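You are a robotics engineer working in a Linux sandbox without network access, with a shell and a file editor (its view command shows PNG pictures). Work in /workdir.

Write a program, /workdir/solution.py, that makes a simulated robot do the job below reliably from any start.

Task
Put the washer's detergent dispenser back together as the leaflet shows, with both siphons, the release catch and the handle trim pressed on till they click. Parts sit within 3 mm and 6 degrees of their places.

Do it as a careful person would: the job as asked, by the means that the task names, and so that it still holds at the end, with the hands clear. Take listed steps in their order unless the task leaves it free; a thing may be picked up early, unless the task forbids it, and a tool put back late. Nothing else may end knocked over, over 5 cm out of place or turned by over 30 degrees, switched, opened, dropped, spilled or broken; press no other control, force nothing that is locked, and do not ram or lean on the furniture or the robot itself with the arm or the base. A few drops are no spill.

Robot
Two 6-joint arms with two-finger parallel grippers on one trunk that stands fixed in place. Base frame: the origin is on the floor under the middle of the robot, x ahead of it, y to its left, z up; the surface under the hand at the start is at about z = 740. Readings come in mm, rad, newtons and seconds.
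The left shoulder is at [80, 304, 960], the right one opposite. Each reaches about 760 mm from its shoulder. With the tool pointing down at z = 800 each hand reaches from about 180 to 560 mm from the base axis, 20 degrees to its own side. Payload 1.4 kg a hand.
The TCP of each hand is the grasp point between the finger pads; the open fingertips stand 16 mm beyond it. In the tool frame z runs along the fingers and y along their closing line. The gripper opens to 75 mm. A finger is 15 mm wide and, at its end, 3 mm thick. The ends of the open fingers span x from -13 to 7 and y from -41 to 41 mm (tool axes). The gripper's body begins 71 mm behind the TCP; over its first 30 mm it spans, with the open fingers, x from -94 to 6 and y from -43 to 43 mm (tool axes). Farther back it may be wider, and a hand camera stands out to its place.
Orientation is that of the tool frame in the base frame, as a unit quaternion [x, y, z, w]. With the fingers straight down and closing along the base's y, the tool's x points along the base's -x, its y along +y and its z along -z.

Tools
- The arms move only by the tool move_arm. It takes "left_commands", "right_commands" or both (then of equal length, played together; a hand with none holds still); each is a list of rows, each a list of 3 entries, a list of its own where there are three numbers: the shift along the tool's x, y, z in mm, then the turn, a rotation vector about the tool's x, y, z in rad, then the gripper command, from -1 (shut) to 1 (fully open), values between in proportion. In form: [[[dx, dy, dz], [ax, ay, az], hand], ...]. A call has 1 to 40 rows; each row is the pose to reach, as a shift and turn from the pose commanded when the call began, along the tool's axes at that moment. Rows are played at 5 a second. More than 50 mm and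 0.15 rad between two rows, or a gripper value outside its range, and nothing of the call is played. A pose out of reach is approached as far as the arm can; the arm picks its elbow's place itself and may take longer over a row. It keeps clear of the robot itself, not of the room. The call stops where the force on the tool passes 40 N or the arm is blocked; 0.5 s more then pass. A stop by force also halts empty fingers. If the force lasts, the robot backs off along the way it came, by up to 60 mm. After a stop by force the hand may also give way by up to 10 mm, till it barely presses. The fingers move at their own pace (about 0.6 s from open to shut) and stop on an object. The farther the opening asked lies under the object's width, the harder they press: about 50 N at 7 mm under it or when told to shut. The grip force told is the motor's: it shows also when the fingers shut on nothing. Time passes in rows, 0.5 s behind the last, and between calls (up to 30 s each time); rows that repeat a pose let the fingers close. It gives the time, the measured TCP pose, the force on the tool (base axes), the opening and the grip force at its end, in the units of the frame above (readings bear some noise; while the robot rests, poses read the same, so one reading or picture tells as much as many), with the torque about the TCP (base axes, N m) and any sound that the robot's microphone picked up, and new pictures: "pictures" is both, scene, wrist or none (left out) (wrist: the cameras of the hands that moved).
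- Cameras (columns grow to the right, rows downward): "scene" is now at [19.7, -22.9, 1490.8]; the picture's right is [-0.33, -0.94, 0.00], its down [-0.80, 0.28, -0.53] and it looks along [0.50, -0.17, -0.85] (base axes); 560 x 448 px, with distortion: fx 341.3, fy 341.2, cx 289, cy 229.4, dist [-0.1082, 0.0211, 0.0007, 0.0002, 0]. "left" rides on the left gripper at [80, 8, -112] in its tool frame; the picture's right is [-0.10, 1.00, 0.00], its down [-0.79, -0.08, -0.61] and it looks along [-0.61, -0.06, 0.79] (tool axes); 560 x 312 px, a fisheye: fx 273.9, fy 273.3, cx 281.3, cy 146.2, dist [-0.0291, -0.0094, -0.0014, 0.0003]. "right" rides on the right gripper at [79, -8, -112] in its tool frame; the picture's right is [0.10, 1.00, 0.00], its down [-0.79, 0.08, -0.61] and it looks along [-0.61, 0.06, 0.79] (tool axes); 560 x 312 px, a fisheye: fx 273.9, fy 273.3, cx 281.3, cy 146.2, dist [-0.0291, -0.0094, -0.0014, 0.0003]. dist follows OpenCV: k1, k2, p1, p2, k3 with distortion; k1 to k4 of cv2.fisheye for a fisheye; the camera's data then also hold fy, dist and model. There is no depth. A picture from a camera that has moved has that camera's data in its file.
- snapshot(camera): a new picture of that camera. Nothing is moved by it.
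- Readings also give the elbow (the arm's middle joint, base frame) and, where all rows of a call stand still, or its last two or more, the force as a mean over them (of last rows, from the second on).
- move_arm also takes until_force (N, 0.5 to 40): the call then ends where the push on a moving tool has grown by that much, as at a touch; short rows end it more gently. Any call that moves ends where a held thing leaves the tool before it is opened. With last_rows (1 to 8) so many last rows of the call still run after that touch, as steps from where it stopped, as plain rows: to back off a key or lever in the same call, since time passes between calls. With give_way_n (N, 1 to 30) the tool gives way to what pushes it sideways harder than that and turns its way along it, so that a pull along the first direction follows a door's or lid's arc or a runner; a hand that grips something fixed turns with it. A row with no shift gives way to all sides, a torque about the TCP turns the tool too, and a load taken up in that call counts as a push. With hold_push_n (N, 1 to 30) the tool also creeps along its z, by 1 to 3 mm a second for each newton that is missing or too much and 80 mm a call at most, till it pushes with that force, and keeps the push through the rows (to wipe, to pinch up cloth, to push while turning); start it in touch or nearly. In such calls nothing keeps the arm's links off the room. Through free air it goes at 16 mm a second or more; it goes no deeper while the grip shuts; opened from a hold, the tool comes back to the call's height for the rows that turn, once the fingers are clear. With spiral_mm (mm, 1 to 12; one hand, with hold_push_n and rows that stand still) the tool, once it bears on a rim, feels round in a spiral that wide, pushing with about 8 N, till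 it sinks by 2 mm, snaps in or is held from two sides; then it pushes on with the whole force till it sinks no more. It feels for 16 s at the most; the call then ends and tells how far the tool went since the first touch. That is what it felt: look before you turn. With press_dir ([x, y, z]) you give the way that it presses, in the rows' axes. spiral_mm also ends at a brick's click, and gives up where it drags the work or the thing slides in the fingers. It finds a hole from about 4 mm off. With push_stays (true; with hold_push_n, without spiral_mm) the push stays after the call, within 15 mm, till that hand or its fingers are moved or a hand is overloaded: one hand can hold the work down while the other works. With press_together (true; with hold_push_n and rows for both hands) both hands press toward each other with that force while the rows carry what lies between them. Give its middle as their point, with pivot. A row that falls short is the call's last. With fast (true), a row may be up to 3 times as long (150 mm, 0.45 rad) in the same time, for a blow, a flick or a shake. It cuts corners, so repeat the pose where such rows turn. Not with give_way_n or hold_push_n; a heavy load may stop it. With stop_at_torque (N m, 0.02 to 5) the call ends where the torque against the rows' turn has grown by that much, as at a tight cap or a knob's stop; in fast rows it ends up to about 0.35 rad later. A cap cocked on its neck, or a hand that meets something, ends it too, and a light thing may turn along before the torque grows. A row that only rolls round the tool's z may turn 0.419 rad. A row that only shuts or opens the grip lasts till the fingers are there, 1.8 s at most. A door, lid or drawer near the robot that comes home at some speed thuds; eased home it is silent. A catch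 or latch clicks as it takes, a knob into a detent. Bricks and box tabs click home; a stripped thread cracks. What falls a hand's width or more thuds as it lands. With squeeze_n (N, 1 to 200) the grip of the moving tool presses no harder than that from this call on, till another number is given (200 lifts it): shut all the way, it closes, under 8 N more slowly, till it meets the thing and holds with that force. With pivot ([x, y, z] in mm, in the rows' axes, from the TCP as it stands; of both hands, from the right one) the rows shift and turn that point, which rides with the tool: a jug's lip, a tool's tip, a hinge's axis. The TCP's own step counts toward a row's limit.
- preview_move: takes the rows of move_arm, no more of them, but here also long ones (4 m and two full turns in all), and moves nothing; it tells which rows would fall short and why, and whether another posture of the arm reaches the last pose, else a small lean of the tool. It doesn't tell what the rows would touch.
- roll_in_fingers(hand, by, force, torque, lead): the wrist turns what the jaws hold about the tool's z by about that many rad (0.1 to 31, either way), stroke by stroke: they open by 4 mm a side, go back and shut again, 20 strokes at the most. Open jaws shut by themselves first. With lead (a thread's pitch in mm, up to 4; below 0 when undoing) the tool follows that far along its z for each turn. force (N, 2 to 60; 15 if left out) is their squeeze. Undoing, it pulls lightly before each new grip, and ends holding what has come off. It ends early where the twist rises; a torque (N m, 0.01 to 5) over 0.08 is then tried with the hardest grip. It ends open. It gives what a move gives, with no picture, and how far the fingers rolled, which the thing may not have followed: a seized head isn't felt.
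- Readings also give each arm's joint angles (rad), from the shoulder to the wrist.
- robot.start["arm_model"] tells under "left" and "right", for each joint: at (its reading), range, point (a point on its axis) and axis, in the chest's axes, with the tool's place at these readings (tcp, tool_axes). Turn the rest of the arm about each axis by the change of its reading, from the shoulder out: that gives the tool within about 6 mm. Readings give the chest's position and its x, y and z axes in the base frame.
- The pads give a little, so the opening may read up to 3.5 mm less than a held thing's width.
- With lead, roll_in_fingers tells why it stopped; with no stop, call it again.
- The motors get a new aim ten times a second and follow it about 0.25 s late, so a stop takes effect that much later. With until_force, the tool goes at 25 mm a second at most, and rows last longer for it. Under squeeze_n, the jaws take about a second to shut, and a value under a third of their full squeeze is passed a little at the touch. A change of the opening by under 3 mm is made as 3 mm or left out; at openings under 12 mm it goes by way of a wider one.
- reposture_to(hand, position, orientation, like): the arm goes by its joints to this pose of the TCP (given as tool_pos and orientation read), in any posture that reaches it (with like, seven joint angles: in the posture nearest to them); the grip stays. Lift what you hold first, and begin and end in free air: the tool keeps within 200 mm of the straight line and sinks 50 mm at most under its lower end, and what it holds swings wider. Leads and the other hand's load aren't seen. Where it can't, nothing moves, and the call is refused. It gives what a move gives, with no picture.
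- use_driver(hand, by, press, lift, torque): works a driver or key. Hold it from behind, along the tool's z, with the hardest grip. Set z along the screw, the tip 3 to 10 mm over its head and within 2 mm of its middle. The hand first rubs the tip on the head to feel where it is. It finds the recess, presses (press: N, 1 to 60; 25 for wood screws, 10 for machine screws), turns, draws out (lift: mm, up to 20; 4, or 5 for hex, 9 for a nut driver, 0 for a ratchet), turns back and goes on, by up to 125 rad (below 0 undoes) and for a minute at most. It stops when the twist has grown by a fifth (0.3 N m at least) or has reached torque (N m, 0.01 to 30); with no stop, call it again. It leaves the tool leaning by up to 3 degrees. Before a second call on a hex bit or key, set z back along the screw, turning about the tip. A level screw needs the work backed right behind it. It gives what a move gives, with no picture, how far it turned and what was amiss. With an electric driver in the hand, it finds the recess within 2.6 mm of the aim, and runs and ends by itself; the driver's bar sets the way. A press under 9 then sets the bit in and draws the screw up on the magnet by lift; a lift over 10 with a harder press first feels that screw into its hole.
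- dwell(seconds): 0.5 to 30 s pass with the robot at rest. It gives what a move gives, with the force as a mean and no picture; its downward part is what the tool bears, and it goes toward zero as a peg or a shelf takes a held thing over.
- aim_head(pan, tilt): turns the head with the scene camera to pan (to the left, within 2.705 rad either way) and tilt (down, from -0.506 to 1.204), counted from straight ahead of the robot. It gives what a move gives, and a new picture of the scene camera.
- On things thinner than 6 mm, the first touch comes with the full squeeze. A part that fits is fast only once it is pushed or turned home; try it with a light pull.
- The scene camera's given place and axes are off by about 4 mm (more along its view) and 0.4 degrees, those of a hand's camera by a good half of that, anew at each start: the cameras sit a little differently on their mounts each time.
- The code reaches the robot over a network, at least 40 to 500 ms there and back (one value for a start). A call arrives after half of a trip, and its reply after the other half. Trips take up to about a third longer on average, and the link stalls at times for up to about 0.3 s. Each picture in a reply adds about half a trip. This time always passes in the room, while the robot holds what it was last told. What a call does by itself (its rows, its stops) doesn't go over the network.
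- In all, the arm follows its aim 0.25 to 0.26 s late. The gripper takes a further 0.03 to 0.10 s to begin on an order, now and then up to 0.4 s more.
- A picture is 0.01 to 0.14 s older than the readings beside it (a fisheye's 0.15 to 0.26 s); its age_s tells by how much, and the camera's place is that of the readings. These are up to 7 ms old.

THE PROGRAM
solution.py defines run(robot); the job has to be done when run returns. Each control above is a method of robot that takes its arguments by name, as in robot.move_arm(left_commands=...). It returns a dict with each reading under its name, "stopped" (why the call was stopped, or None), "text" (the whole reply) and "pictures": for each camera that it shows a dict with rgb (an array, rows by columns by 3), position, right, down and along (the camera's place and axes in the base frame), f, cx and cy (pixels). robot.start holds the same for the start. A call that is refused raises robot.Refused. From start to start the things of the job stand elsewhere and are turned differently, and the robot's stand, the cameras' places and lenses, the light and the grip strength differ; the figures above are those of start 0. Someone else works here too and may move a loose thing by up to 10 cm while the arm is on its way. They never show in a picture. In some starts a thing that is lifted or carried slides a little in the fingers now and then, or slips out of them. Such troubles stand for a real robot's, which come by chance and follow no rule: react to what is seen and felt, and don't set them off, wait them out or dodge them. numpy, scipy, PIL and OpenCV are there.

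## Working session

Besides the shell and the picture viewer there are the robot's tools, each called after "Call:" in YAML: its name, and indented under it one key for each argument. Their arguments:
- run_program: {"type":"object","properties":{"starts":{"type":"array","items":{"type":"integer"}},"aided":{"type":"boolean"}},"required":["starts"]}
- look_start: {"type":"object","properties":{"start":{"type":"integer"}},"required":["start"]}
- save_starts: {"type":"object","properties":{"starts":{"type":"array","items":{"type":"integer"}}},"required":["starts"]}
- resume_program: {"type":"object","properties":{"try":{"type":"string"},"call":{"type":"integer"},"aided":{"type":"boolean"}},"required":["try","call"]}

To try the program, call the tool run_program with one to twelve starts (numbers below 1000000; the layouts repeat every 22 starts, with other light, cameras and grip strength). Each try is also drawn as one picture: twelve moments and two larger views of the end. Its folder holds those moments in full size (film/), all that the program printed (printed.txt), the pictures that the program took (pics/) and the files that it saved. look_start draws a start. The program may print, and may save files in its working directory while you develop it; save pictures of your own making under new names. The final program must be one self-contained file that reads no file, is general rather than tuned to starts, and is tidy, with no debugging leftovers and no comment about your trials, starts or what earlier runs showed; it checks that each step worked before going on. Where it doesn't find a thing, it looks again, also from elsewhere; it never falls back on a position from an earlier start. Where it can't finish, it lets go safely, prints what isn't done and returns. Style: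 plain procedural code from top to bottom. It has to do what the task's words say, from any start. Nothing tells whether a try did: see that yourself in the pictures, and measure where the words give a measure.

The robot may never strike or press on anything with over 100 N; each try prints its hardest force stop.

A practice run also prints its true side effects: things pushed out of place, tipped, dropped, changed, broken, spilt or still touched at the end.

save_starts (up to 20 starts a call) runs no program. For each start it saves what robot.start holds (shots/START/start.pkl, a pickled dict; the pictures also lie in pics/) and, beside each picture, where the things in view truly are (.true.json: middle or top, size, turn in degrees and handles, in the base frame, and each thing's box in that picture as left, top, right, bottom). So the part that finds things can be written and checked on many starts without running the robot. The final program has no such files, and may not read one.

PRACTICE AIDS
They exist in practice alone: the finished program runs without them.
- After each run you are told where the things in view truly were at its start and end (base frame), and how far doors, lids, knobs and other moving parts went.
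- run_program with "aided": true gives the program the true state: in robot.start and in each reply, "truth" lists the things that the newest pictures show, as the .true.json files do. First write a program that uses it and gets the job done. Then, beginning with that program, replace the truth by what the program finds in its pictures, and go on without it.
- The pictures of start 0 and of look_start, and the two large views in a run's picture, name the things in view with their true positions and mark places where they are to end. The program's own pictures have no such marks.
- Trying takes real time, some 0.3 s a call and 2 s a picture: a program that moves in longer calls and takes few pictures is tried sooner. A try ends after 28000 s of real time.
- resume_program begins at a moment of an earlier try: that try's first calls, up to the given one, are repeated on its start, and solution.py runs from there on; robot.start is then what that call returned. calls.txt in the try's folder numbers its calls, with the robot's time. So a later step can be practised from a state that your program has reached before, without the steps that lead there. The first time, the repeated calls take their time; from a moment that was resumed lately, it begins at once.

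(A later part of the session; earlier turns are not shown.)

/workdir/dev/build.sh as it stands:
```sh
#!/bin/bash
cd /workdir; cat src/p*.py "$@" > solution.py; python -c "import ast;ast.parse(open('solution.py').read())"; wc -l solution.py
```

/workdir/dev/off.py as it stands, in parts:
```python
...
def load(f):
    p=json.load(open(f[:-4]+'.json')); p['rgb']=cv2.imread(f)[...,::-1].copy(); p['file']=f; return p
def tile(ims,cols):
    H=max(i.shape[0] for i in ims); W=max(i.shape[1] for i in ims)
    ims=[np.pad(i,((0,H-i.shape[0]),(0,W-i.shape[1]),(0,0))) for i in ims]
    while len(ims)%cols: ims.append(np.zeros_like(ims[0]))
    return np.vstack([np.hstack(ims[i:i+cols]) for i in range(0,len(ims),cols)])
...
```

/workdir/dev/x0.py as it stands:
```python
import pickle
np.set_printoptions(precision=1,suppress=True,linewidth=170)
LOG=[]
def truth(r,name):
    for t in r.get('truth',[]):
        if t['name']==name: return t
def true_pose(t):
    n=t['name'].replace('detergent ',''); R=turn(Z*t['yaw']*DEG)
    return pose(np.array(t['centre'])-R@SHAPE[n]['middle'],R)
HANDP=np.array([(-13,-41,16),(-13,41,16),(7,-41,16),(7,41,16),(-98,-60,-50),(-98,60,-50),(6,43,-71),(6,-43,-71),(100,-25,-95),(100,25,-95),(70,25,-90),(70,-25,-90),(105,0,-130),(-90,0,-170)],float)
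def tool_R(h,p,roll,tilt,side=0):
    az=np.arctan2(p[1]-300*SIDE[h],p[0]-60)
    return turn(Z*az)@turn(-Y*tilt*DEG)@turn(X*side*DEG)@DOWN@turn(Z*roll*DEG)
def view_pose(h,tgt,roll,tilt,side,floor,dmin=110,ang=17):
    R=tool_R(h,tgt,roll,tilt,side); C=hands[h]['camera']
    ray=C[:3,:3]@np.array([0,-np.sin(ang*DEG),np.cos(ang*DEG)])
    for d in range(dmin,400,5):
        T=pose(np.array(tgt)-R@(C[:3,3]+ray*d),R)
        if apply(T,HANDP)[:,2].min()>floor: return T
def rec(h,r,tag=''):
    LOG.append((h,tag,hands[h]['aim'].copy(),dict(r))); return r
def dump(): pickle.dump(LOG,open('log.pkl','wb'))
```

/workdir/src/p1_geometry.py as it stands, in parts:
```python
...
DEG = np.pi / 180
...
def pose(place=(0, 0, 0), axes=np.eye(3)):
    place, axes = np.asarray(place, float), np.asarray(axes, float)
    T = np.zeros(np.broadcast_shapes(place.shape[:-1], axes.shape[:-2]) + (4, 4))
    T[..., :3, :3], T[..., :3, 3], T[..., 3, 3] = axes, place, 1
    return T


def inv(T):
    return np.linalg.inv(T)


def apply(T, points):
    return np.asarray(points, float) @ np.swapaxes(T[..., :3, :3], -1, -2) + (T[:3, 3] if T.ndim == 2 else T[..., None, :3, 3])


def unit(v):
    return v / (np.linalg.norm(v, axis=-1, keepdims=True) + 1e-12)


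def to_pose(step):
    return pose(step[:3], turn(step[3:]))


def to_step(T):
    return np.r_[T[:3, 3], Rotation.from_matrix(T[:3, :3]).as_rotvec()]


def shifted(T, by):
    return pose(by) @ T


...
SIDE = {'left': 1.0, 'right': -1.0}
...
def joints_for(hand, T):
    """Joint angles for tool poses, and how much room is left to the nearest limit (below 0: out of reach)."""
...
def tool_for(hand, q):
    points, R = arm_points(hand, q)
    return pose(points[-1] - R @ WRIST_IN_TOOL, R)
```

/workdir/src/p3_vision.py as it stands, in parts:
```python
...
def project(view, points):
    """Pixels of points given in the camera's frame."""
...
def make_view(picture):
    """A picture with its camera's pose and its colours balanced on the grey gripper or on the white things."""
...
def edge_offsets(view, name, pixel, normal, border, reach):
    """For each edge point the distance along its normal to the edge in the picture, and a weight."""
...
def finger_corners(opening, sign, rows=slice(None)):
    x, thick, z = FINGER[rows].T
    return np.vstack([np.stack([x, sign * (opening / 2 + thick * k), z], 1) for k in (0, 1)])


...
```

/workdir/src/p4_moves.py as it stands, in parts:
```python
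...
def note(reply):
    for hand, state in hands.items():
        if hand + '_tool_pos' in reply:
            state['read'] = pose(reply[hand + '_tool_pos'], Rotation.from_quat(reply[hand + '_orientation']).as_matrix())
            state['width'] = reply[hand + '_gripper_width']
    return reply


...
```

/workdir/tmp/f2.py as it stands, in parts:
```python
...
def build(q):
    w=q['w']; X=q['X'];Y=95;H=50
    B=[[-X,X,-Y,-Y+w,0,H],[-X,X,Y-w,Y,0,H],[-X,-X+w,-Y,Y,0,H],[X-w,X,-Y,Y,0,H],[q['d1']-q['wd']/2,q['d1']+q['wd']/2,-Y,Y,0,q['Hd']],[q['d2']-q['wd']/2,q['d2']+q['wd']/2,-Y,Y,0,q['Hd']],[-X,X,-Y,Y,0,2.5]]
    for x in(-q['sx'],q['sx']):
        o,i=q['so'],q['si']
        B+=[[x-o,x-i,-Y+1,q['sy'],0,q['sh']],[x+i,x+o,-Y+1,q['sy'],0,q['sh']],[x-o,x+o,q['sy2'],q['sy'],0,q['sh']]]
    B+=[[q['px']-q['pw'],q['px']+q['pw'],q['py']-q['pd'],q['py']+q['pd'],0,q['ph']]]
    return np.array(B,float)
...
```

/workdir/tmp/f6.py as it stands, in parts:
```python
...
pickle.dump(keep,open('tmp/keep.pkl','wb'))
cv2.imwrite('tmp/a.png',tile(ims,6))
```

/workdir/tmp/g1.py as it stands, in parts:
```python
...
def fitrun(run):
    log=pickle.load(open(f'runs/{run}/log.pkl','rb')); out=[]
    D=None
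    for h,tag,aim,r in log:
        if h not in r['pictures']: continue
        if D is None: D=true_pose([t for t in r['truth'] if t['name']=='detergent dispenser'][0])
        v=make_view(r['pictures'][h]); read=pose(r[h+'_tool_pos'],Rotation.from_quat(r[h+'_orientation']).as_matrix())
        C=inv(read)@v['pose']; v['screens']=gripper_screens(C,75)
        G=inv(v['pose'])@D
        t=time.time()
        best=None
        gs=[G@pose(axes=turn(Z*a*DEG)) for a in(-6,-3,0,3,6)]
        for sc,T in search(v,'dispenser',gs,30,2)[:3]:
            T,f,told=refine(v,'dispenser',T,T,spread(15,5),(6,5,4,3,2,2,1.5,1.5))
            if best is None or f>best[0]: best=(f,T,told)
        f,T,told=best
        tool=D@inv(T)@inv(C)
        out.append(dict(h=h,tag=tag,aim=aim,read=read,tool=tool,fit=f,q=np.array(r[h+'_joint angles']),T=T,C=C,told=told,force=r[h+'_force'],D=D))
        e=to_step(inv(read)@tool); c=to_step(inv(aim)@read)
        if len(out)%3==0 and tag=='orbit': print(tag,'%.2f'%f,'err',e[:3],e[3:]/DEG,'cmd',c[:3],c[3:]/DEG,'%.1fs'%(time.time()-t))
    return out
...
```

```bash
cd /workdir && cat > tmp/g3.py <<'EOF'
exec(open('/workdir/dev/off.py').read())
F=[f for f in pickle.load(open('tmp/fit_011_start2.pkl','rb')) if f['tag']=='step']
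np.set_printoptions(precision=1)
a=F[0]
for f in F: print(f['aim'][:3,3]-a['aim'][:3,3],'read',f['read'][:3,3]-a['read'][:3,3],'true',f['tool'][:3,3]-a['tool'][:3,3],to_step(inv(a['tool'])@f['tool'])[3:]/DEG,np.array(f['force']))
EOF
python tmp/g3.py
```

```text
[0. 0. 0.] read [0. 0. 0.] true [0. 0. 0.] [ 0. -0.  0.] [ 0.6  0.2 -0.3]
[1.5 0.  0. ] read [1.2 0.3 0.8] true [1.4 0.3 1.1] [ 0.  -0.3  0. ] [-1.2  0.3 -1.1]
[3. 0. 0.] read [4.1 0.  2.8] true [4.1 0.1 2.8] [ 0.1 -0.8 -0. ] [-2.4 -0.4  1.1]
[4.5 0.  0. ] read [6.9 0.2 3.6] true [6.9 0.3 3.6] [ 0.1 -1.1 -0. ] [-1.9 -1.2 -0.1]
[6. 0. 0.] read [8.  0.5 3.7] true [8.3 0.6 3.6] [ 0.  -1.1 -0. ] [-2.5 -0.6  0.6]
[7.5 0.  0. ] read [10.2  0.7  3.8] true [10.6  0.7  3.6] [ 0.  -1.2 -0. ] [-2.5  0.2  0. ]
[9. 0. 0.] read [11.3  0.6  2.7] true [11.5  0.5  2.6] [ 0.1 -1.3  0. ] [-2.   0.  -0.1]
[7.5 0.  0. ] read [11.4  0.6  2.8] true [11.4  0.6  2.6] [ 0.  -1.2 -0. ] [ 0.4  0.9 -0.3]
[6. 0. 0.] read [7.9 0.2 0.7] true [ 7.7 -0.1  0.6] [ 0.  -0.5  0. ] [ 0.7  0.7 -0.5]
[4.5 0.  0. ] read [ 4.6 -0.1 -0.9] true [ 4.5 -0.2 -0.9] [-0.  0. -0.] [ 2.1  0.4 -0.4]
[3. 0. 0.] read [ 3.1 -0.2  0.3] true [ 2.9 -0.3  0.2] [-0.   0.1 -0. ] [ 2.1  1.3 -0.3]
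[1.5 0.  0. ] read [ 1.8 -0.3  0.1] true [ 1.5 -0.4  0.1] [-0.   0.1 -0. ] [ 1.4  0.5 -0.7]
[0. 0. 0.] read [ 0.1 -0.2  0. ] true [-0.1 -0.9 -0.3] [-0.   0.2  0. ] [2.1 0.9 0. ]
[-1.5  0.   0. ] read [-1.7 -0.7 -0.2] true [-1.8 -1.3  0. ] [-0.   0.2  0. ] [-0.3  0.2  0.2]
[-3.  0.  0.] read [-2.9 -0.2 -0.2] true [-2.8 -1.  -0.1] [-0.1  0.2  0. ] [1.6 0.5 0. ]
[-3.   1.5  0. ] read [-3.   0.2 -0.2] true [-3.  -1.2 -0. ] [-0.1  0.2 -0. ] [ 1.8 -0.1 -0.5]
[-3.  3.  0.] read [-3.1  1.   0. ] true [-2.8 -1.1  0.4] [0.  0.2 0.1] [ 1.9  0.1 -0.9]
[-3.   4.5  0. ] read [-3.5  2.6  0. ] true [-3.2  0.6  0.2] [-0.   0.1  0.1] [-0.5 -1.3 -0.2]
[-3.  6.  0.] read [-3.5  3.9  0.1] true [-3.2  1.7  0.4] [0.  0.2 0.1] [0.6 0.2 0.2]
[-3.   7.5  0. ] read [-3.7  5.3  0.1] true [-3.5  3.2  0.2] [0.  0.1 0.1] [-0.2 -0.5 -0.4]
[-3.  9.  0.] read [-3.7  6.8  0.1] true [-3.9  4.8  0.4] [ 0.  -0.1  0.1] [ 0.6 -0.2 -0.5]
[-3.   7.5  0. ] read [-3.6  6.  -0.1] true [-3.9  4.6  0.3] [ 0.  -0.1  0.2] [-0.1 -1.  -0.6]
[-3.  6.  0.] read [-3.4  4.9  0.2] true [-3.7  4.3  0.7] [ 0.  -0.1  0.2] [ 0.4  0.3 -0.4]
[-3.   4.5  0. ] read [-3.3  4.3  0.3] true [-3.2  4.   0.6] [0.1 0.1 0.1] [0.4 1.  0.3]
[-3.  3.  0.] read [-3.4  3.2  0.1] true [-3.4  3.3  0.4] [ 0.1  0.  -0. ] [-0.6 -0.5 -0.3]
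[-3.   1.5  0. ] read [-2.9  1.3  0.1] true [-2.9  1.3  0.2] [ 0.  0. -0.] [ 0.4  1.3 -1.3]
[-3.  0.  0.] read [-2.7  0.3  0.3] true [-2.9  0.4  0.5] [ 0.  0. -0.] [ 0.5  0.4 -1.4]
[-3.  -1.5  0. ] read [-2.6 -1.4  0.2] true [-2.4 -1.4  0.6] [-0.1  0.1  0.1] [-0.9  1.1 -0.5]
[-3. -3.  0.] read [-2.4 -2.6  0.2] true [-2.4 -2.5  0.5] [-0.1  0.1  0.1] [ 0.5 -0.2 -0.5]
[-3.  -3.   1.5] read [-2.4 -2.8  0.5] true [-2.4 -2.6  0.6] [-0.1 -0.   0.1] [0.4 1.1 0.2]
[-3. -3.  3.] read [-2.4 -2.6  1.7] true [-2.2 -2.3  1.8] [-0.  -0.2  0.1] [ 0.8  0.2 -1.4]
[-3.  -3.   4.5] read [-2.5 -2.5  2.7] true [-2.3 -2.2  2.7] [-0.  -0.3  0.1] [ 0.1 -0.7 -0.7]
[-3. -3.  6.] read [-1.9 -2.6  4.6] true [-1.5 -2.3  4.4] [-0.  -0.3  0.1] [ 0.7 -0.8  0.1]
[-3.  -3.   7.5] read [-2.3 -2.5  5.7] true [-1.6 -2.5  5.2] [-0.  -0.2  0.1] [-0.5  0.7 -0.2]
[-3. -3.  9.] read [-2.4 -2.6  6.8] true [-2.2 -2.7  6.8] [-0.2 -0.3  0.1] [ 0.4  0.8 -1.2]
[-3.  -3.   7.5] read [-2.3 -2.7  6.7] true [-2.2 -2.8  6.8] [-0.2 -0.2  0.1] [-0.1  0.1 -0.8]
[-3. -3.  6.] read [-2.1 -2.7  6.5] true [-2.  -2.7  6.7] [-0.2 -0.2  0.1] [ 0.2  0.4 -0.4]
[-3.  -3.   4.5] read [-1.4 -2.5  6.6] true [-1.3 -2.4  7. ] [-0.1 -0.3  0.1] [1.4 0.2 0.2]
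[-3. -3.  3.] read [-1.  -2.5  6.4] true [-1.  -2.4  6.8] [-0.2 -0.3  0.1] [ 0.  -0.1  1.4]
[-3.  -3.   1.5] read [-1.5 -2.9  4.8] true [-1.8 -2.7  5.2] [-0.1 -0.3  0.1] [1.5 0.4 0.8]
[-3. -3.  0.] read [-1.  -2.8  4.6] true [-1.1 -2.9  5. ] [-0.1 -0.4  0.1] [ 0.1 -0.1  0.6]
[-3.  -3.  -1.5] read [-1.2 -2.9  3.2] true [-1.4 -2.7  3.5] [-0.1 -0.5  0.1] [0.8 0.3 0.3]
[-3. -3. -3.] read [-1.2 -3.3  1.9] true [-1.3 -3.3  2.3] [-0.1 -0.5  0.1] [-0.7 -0.6 -0.4]
```

```bash
cd /workdir
cat > tmp/g4.py <<'EOF'
exec(open('/workdir/dev/off.py').read())
ims=[]
for s in (1,2,3,5,7,12):
  for h in ('left',):
    st=pickle.load(open(f'shots/{s}/start.pkl','rb')); v=make_view(st['pictures'][h])
    read=pose(st[h+'_tool_pos'],Rotation.from_quat(st[h+'_orientation']).as_matrix()); C=inv(read)@v['pose']; w=st[h+'_gripper_width']
    im=(255*(v['rgb'][95:215,130:430,::-1]/255.)**.5).astype(np.uint8); im=cv2.resize(im,None,fx=3,fy=3,interpolation=cv2.INTER_CUBIC)
    for sg in(-1,1):
        for p in project(v,apply(inv(C),finger_corners(75,sg,slice(0,8)))):
            cv2.circle(im,tuple(((p-(130,95)+.5)*3).astype(int)),2,(0,255,255),-1)
    cv2.putText(im,f'{s} w={w} {C[:3,3]}',(5,14),0,.5,(0,255,255),1); ims.append(im)
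cv2.imwrite('tmp/a.png',tile(ims,2))
EOF
python tmp/g4.py
```

```text
(no output)
```

View /workdir/tmp/a.png

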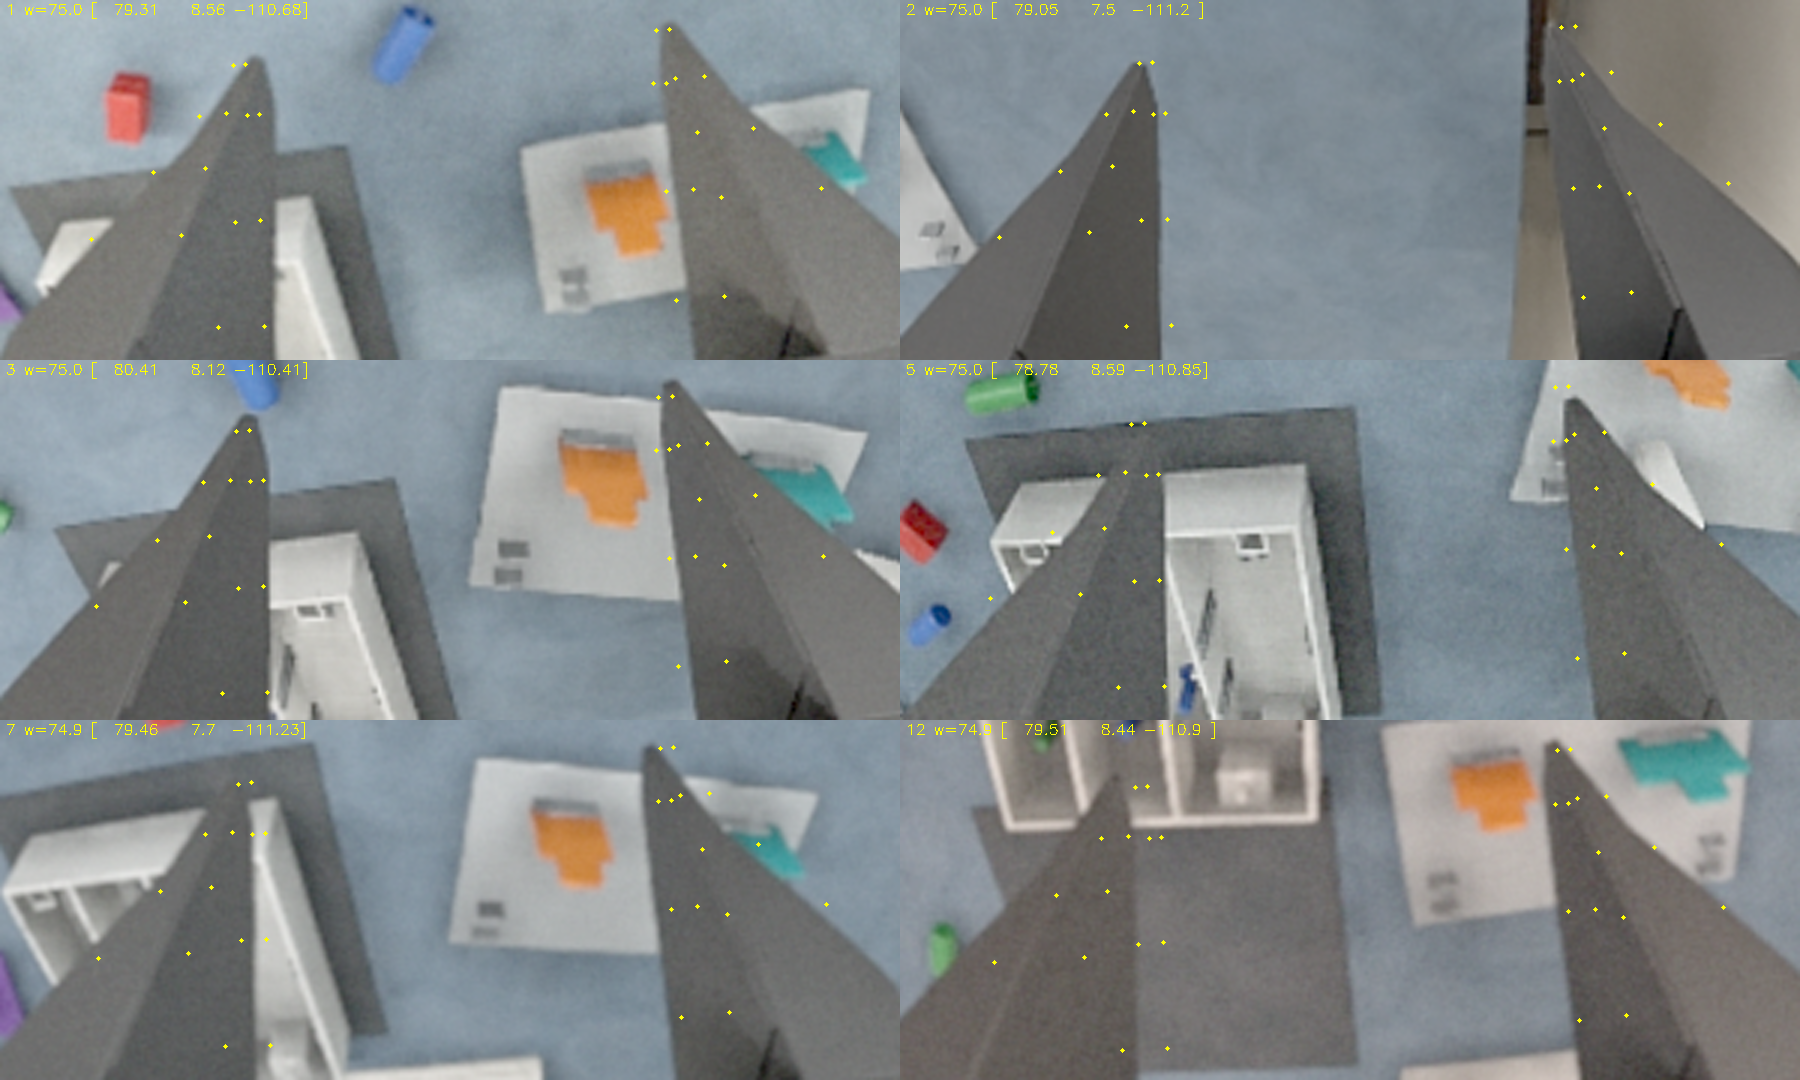

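```bash
cd /workdir && cat > tmp/g5.py <<'EOF'
exec(open('/workdir/dev/off.py').read())
from scipy.optimize import least_squares
V=[]
for s in range(24):
  for h in SIDE:
    st=pickle.load(open(f'shots/{s}/start.pkl','rb')); v=make_view(st['pictures'][h])
    read=pose(st[h+'_tool_pos'],Rotation.from_quat(st[h+'_orientation']).as_matrix()); v['C']=inv(read)@v['pose']; v['w']=st[h+'_gripper_width']; v['id']=(s,h)
    v['maps']['fingers']=(-v['log'].mean(2)/.3).astype(np.float32)
    V.append(v)
ZS=np.array([12,4,-4,-14,-26.])
XB=np.array([-7,-14,-21,-30,-42.]); TH=np.array([3,4.3,6,9,13.])
zz=np.arange(12,-26,-1.)
def pts(xb,th,w=75):
    P=[];O=[]
    for sg in(-1,1):
        P.append(np.stack([np.interp(-zz,-ZS,xb),sg*w/2+0*zz,zz],1)); O.append(np.tile([0,-sg,0],(len(zz),1)))
        P.append(np.stack([6.5+0*zz,sg*(w/2+np.interp(-zz,-ZS,th)),zz],1)); O.append(np.tile([0,sg,0],(len(zz),1)))
    return np.array(P),np.array(O)
def pix(v,m,xb,th):
    P,O=pts(xb,th); T=inv(shifted(v['C'],m)); p=project(v,apply(T,P.reshape(-1,3))).reshape(4,-1,2)
    t=np.gradient(p,axis=1); n=unit(t[...,::-1]*(-1,1)); o=project(v,apply(T,(P+O*.1).reshape(-1,3))).reshape(4,-1,2)-p
    n*=np.sign((n*o).sum(-1))[...,None]
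    return p.reshape(-1,2),n.reshape(-1,2)
M=np.zeros((len(V),3)); xb,th=XB.copy(),TH.copy()
for it,reach in enumerate((12,10,8,6,4,3,2,2,1.5)):
    A=[];b=[];fits=[]
    for i,v in enumerate(V):
        p,n=pix(v,M[i],xb,th); off,w=edge_offsets(v,'fingers',p,n,np.ones(len(p),bool),reach)
        x0=np.r_[M[i],xb,th]; J=np.stack([((pix(v,*np.split(x0+np.eye(13)[k]*.05,[3,8]))[0]-p)*n).sum(1)/.05 for k in range(13)],1)
        R=np.zeros((len(p),10+3*len(V))); R[:,:10]=J[:,3:]; R[:,10+3*i:13+3*i]=J[:,:3]; A.append(R); b.append(np.c_[off,w]); fits.append(((abs(off)<.6)*(w>.3)).mean())
    A=np.vstack(A); off,w=np.vstack(b).T; step=np.zeros(A.shape[1]); I=np.diag(np.r_[np.full(10,1e-3),np.full(3*len(V),1/2.3**2)]); away=np.r_[np.zeros(10),M.ravel()]
    for width in(reach*.6,reach*.4,reach*.25,max(.3,reach*.15)):
        sh=w/(1+((off-A@step)/width)**2)**1.5; step=np.linalg.solve(A.T@(A*sh[:,None])+I,A.T@(sh*off)-I@away)
    xb+=step[:5]; th+=step[5:10]; M+=step[10:].reshape(-1,3)
    print(reach,xb,th,M.mean(0),M.std(0),np.median(fits).round(2))
print(np.round(fits,2)); print([(v['id'],m) for v,m in zip(V,M) if v['id'] in((2,'right'),(12,'left'))])
ims=[]
for i in (2,4,6,10,14,24):
    v=V[i]; im=(255*(v['rgb'][95:215,130:430,::-1]/255.)**.5).astype(np.uint8); im=cv2.resize(im,None,fx=3,fy=3,interpolation=cv2.INTER_CUBIC)
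    for p in pix(v,M[i],xb,th)[0][::2]: cv2.circle(im,tuple(((p-(130,95)+.5)*3).astype(int)),1,(0,255,255),-1)
    ims.append(im)
cv2.imwrite('tmp/a.png',tile(ims,2))
EOF
python tmp/g5.py
```

```text
12 [ -8.67 -16.26 -21.81 -27.68 -34.29] [ 2.6   4.07  5.31  7.68 12.81] [-0.51  0.42  0.26] [1.97 1.75 2.46] 0.1
10 [ -8.44 -16.11 -21.59 -27.98 -35.63] [ 2.37  3.82  5.15  7.2  12.34] [-0.64  0.38 -0.31] [2.05 1.79 2.83] 0.86
8 [ -8.37 -15.98 -21.58 -27.86 -35.6 ] [ 2.27  3.7   5.08  7.04 12.15] [-0.71  0.38 -0.52] [2.06 1.8  2.85] 0.91
6 [ -8.35 -15.91 -21.55 -27.82 -35.56] [ 2.26  3.69  5.07  7.01 12.12] [-0.71  0.38 -0.57] [2.06 1.8  2.84] 0.92
4 [ -8.35 -15.89 -21.54 -27.81 -35.57] [ 2.27  3.7   5.09  7.02 12.14] [-0.71  0.38 -0.55] [2.04 1.79 2.79] 0.93
3 [ -8.37 -15.89 -21.53 -27.82 -35.56] [ 2.28  3.72  5.1   7.04 12.16] [-0.7   0.38 -0.51] [2.02 1.78 2.72] 0.92
2 [ -8.4  -15.87 -21.51 -27.8  -35.58] [ 2.32  3.75  5.13  7.08 12.22] [-0.69  0.39 -0.43] [1.96 1.76 2.58] 0.92
2 [ -8.34 -15.82 -21.47 -27.75 -35.53] [ 2.32  3.76  5.14  7.09 12.22] [-0.71  0.42 -0.4 ] [1.91 1.72 2.44] 0.92
1.5 [ -8.27 -15.7  -21.38 -27.67 -35.41] [ 2.34  3.78  5.16  7.1  12.23] [-0.72  0.44 -0.4 ] [1.88 1.69 2.38] 0.92
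[0.98 0.84 0.9  0.95 0.8  0.97 0.89 1.   0.98 1.   0.87 0.95 0.78 0.93 0.9  0.99 0.96 0.95 0.88 0.95 0.86 0.94 0.83 0.99 0.74 0.7  0.77 0.98 0.91 0.76 0.81 0.99 0.94
 0.8  0.65 0.93 0.89 0.93 0.86 0.91 0.9  1.   0.94 0.5  0.94 0.97 0.91 1.  ]
[((2, 'right'), array([ 0.22, -0.98,  0.45])), ((12, 'left'), array([-5.18,  3.1 ,  2.27]))]
```

View /workdir/tmp/a.png

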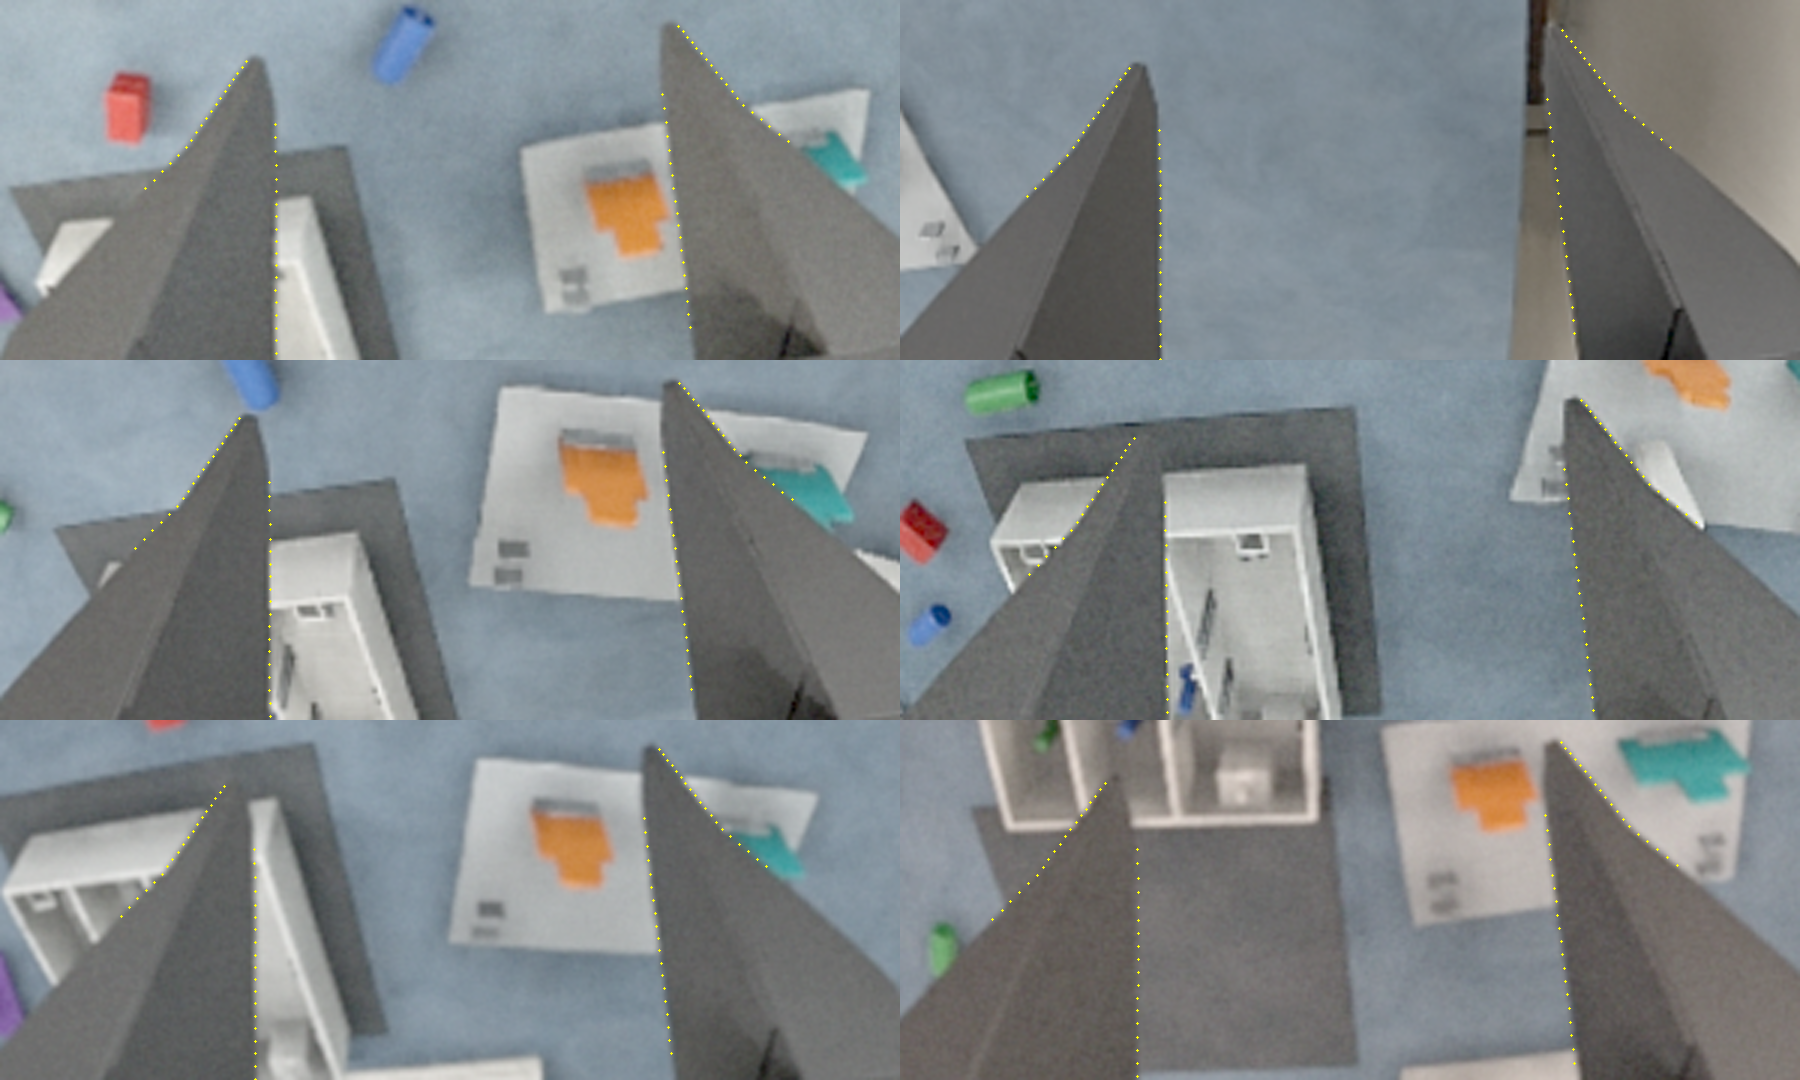

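```bash
cd /workdir && cat > tmp/g6.py <<'EOF'
exec(open('/workdir/dev/off.py').read())
from scipy.optimize import least_squares
for run,m in (('011_start2',(0.9,-1.4,0.85)),('011_start12',(-4.5,2.7,2.7))):
    F=[f for f in pickle.load(open(f'tmp/fit_{run}.pkl','rb')) if f['fit']>.85 and f['tag']=='orbit']
    h=F[0]['h']; Q=[joints_for(h,f['read'])[0] for f in F]
    feats={'none':lambda q:0*q,'scale':lambda q:q-[0,.4,1.6,1,np.pi/2,0],
      'phys':lambda q:np.array([0,np.sin(q[1]),np.sin(q[1]+q[2])-.8,np.pi-q[1:4].sum(),q[4]-np.pi/2,0]),
      'phys2':lambda q:np.array([0,np.sin(q[1])-.4,np.sin(q[1])-.4,np.pi-q[1:4].sum(),q[4]-np.pi/2,0])}
    for name,ft in feats.items():
        def res(p,full=False):
            out=[]
            for f,q in zip(F,Q):
                tool=tool_for(h,q+(p[:6]+p[6:12]*ft(q))*DEG)
                e=to_step(inv(tool)@f['D']@to_pose(np.r_[p[12:15],p[15:18]*DEG])@inv(f['T'])@inv(shifted(f['C'],m)))
                out.append(np.r_[e[:3],e[3:]/DEG*3])
            if full: return np.array(out)/[1,1,1,3,3,3]
            return np.r_[np.ravel(out),p[:6]/1.5,p[6:12]/1.5,p[12:15]/.5,p[15:18]/.4]
        s=least_squares(res,np.zeros(18)); r=res(s.x,True)
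        print(run,name,'rms',np.sqrt((r**2).mean(0)),s.x[:6],s.x[6:12],s.x[12:])
EOF
python tmp/g6.py
```

```text
011_start2 none rms [1.28 1.25 1.77 0.26 0.25 0.16] [-0.18 -0.78  1.27  1.26 -0.2  -0.88] [-0. -0. -0.  0.  0. -0.] [ 0.68 -6.23  1.81  3.07  0.37 -0.6 ]
011_start2 scale rms [1.06 0.89 0.66 0.16 0.19 0.26] [ 0.    1.41 -1.6   2.5  -0.18 -0.87] [-1.53 -0.43  1.45  1.21  0.63  0.16] [ 0.05 -1.5   0.08  2.45  0.25 -0.61]
011_start2 phys rms [1.35 1.03 0.75 0.18 0.23 0.13] [-0.21  0.6   0.83  0.79 -0.26 -0.94] [ 0.   -1.79 -0.28 -0.49  1.75  0.  ] [ 0.18 -2.46  0.35  3.34  0.44 -0.58]
011_start2 phys2 rms [1.4  1.03 0.74 0.17 0.2  0.14] [-0.22  0.17  0.39  1.18 -0.27 -0.91] [-0.   -1.2  -1.05 -1.28  1.74 -0.  ] [ 0.15 -2.31  0.31  3.19  0.42 -0.61]
011_start12 none rms [1.42 1.28 0.72 0.39 0.35 0.21] [ 0.11 -0.78  0.73  0.55  1.29  1.72] [ 0.  0. -0. -0.  0.  0.] [-0.49 -4.14  0.88  1.04 -0.2  -0.86]
011_start12 scale rms [0.85 0.84 0.57 0.3  0.25 0.23] [ 0.23  0.04 -0.56  0.56  1.23  1.81] [-0.85 -0.49  0.86  0.95  1.67  0.1 ] [-0.34 -1.18  0.25  0.94 -0.16 -0.78]
011_start12 phys rms [1.02 0.88 0.66 0.27 0.32 0.18] [ 0.19 -0.56  0.75  0.08  1.28  1.87] [-0.   -0.9   0.35  0.2   2.21 -0.  ] [-0.38 -1.86  0.48  1.38 -0.14 -0.81]
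011_start12 phys2 rms [1.   0.86 0.62 0.29 0.27 0.19] [ 0.18 -0.52  0.28  0.12  1.27  1.83] [ 0.   -0.38 -0.8  -0.69  2.25  0.  ] [-0.37 -1.53  0.23  1.29 -0.13 -0.83]
```

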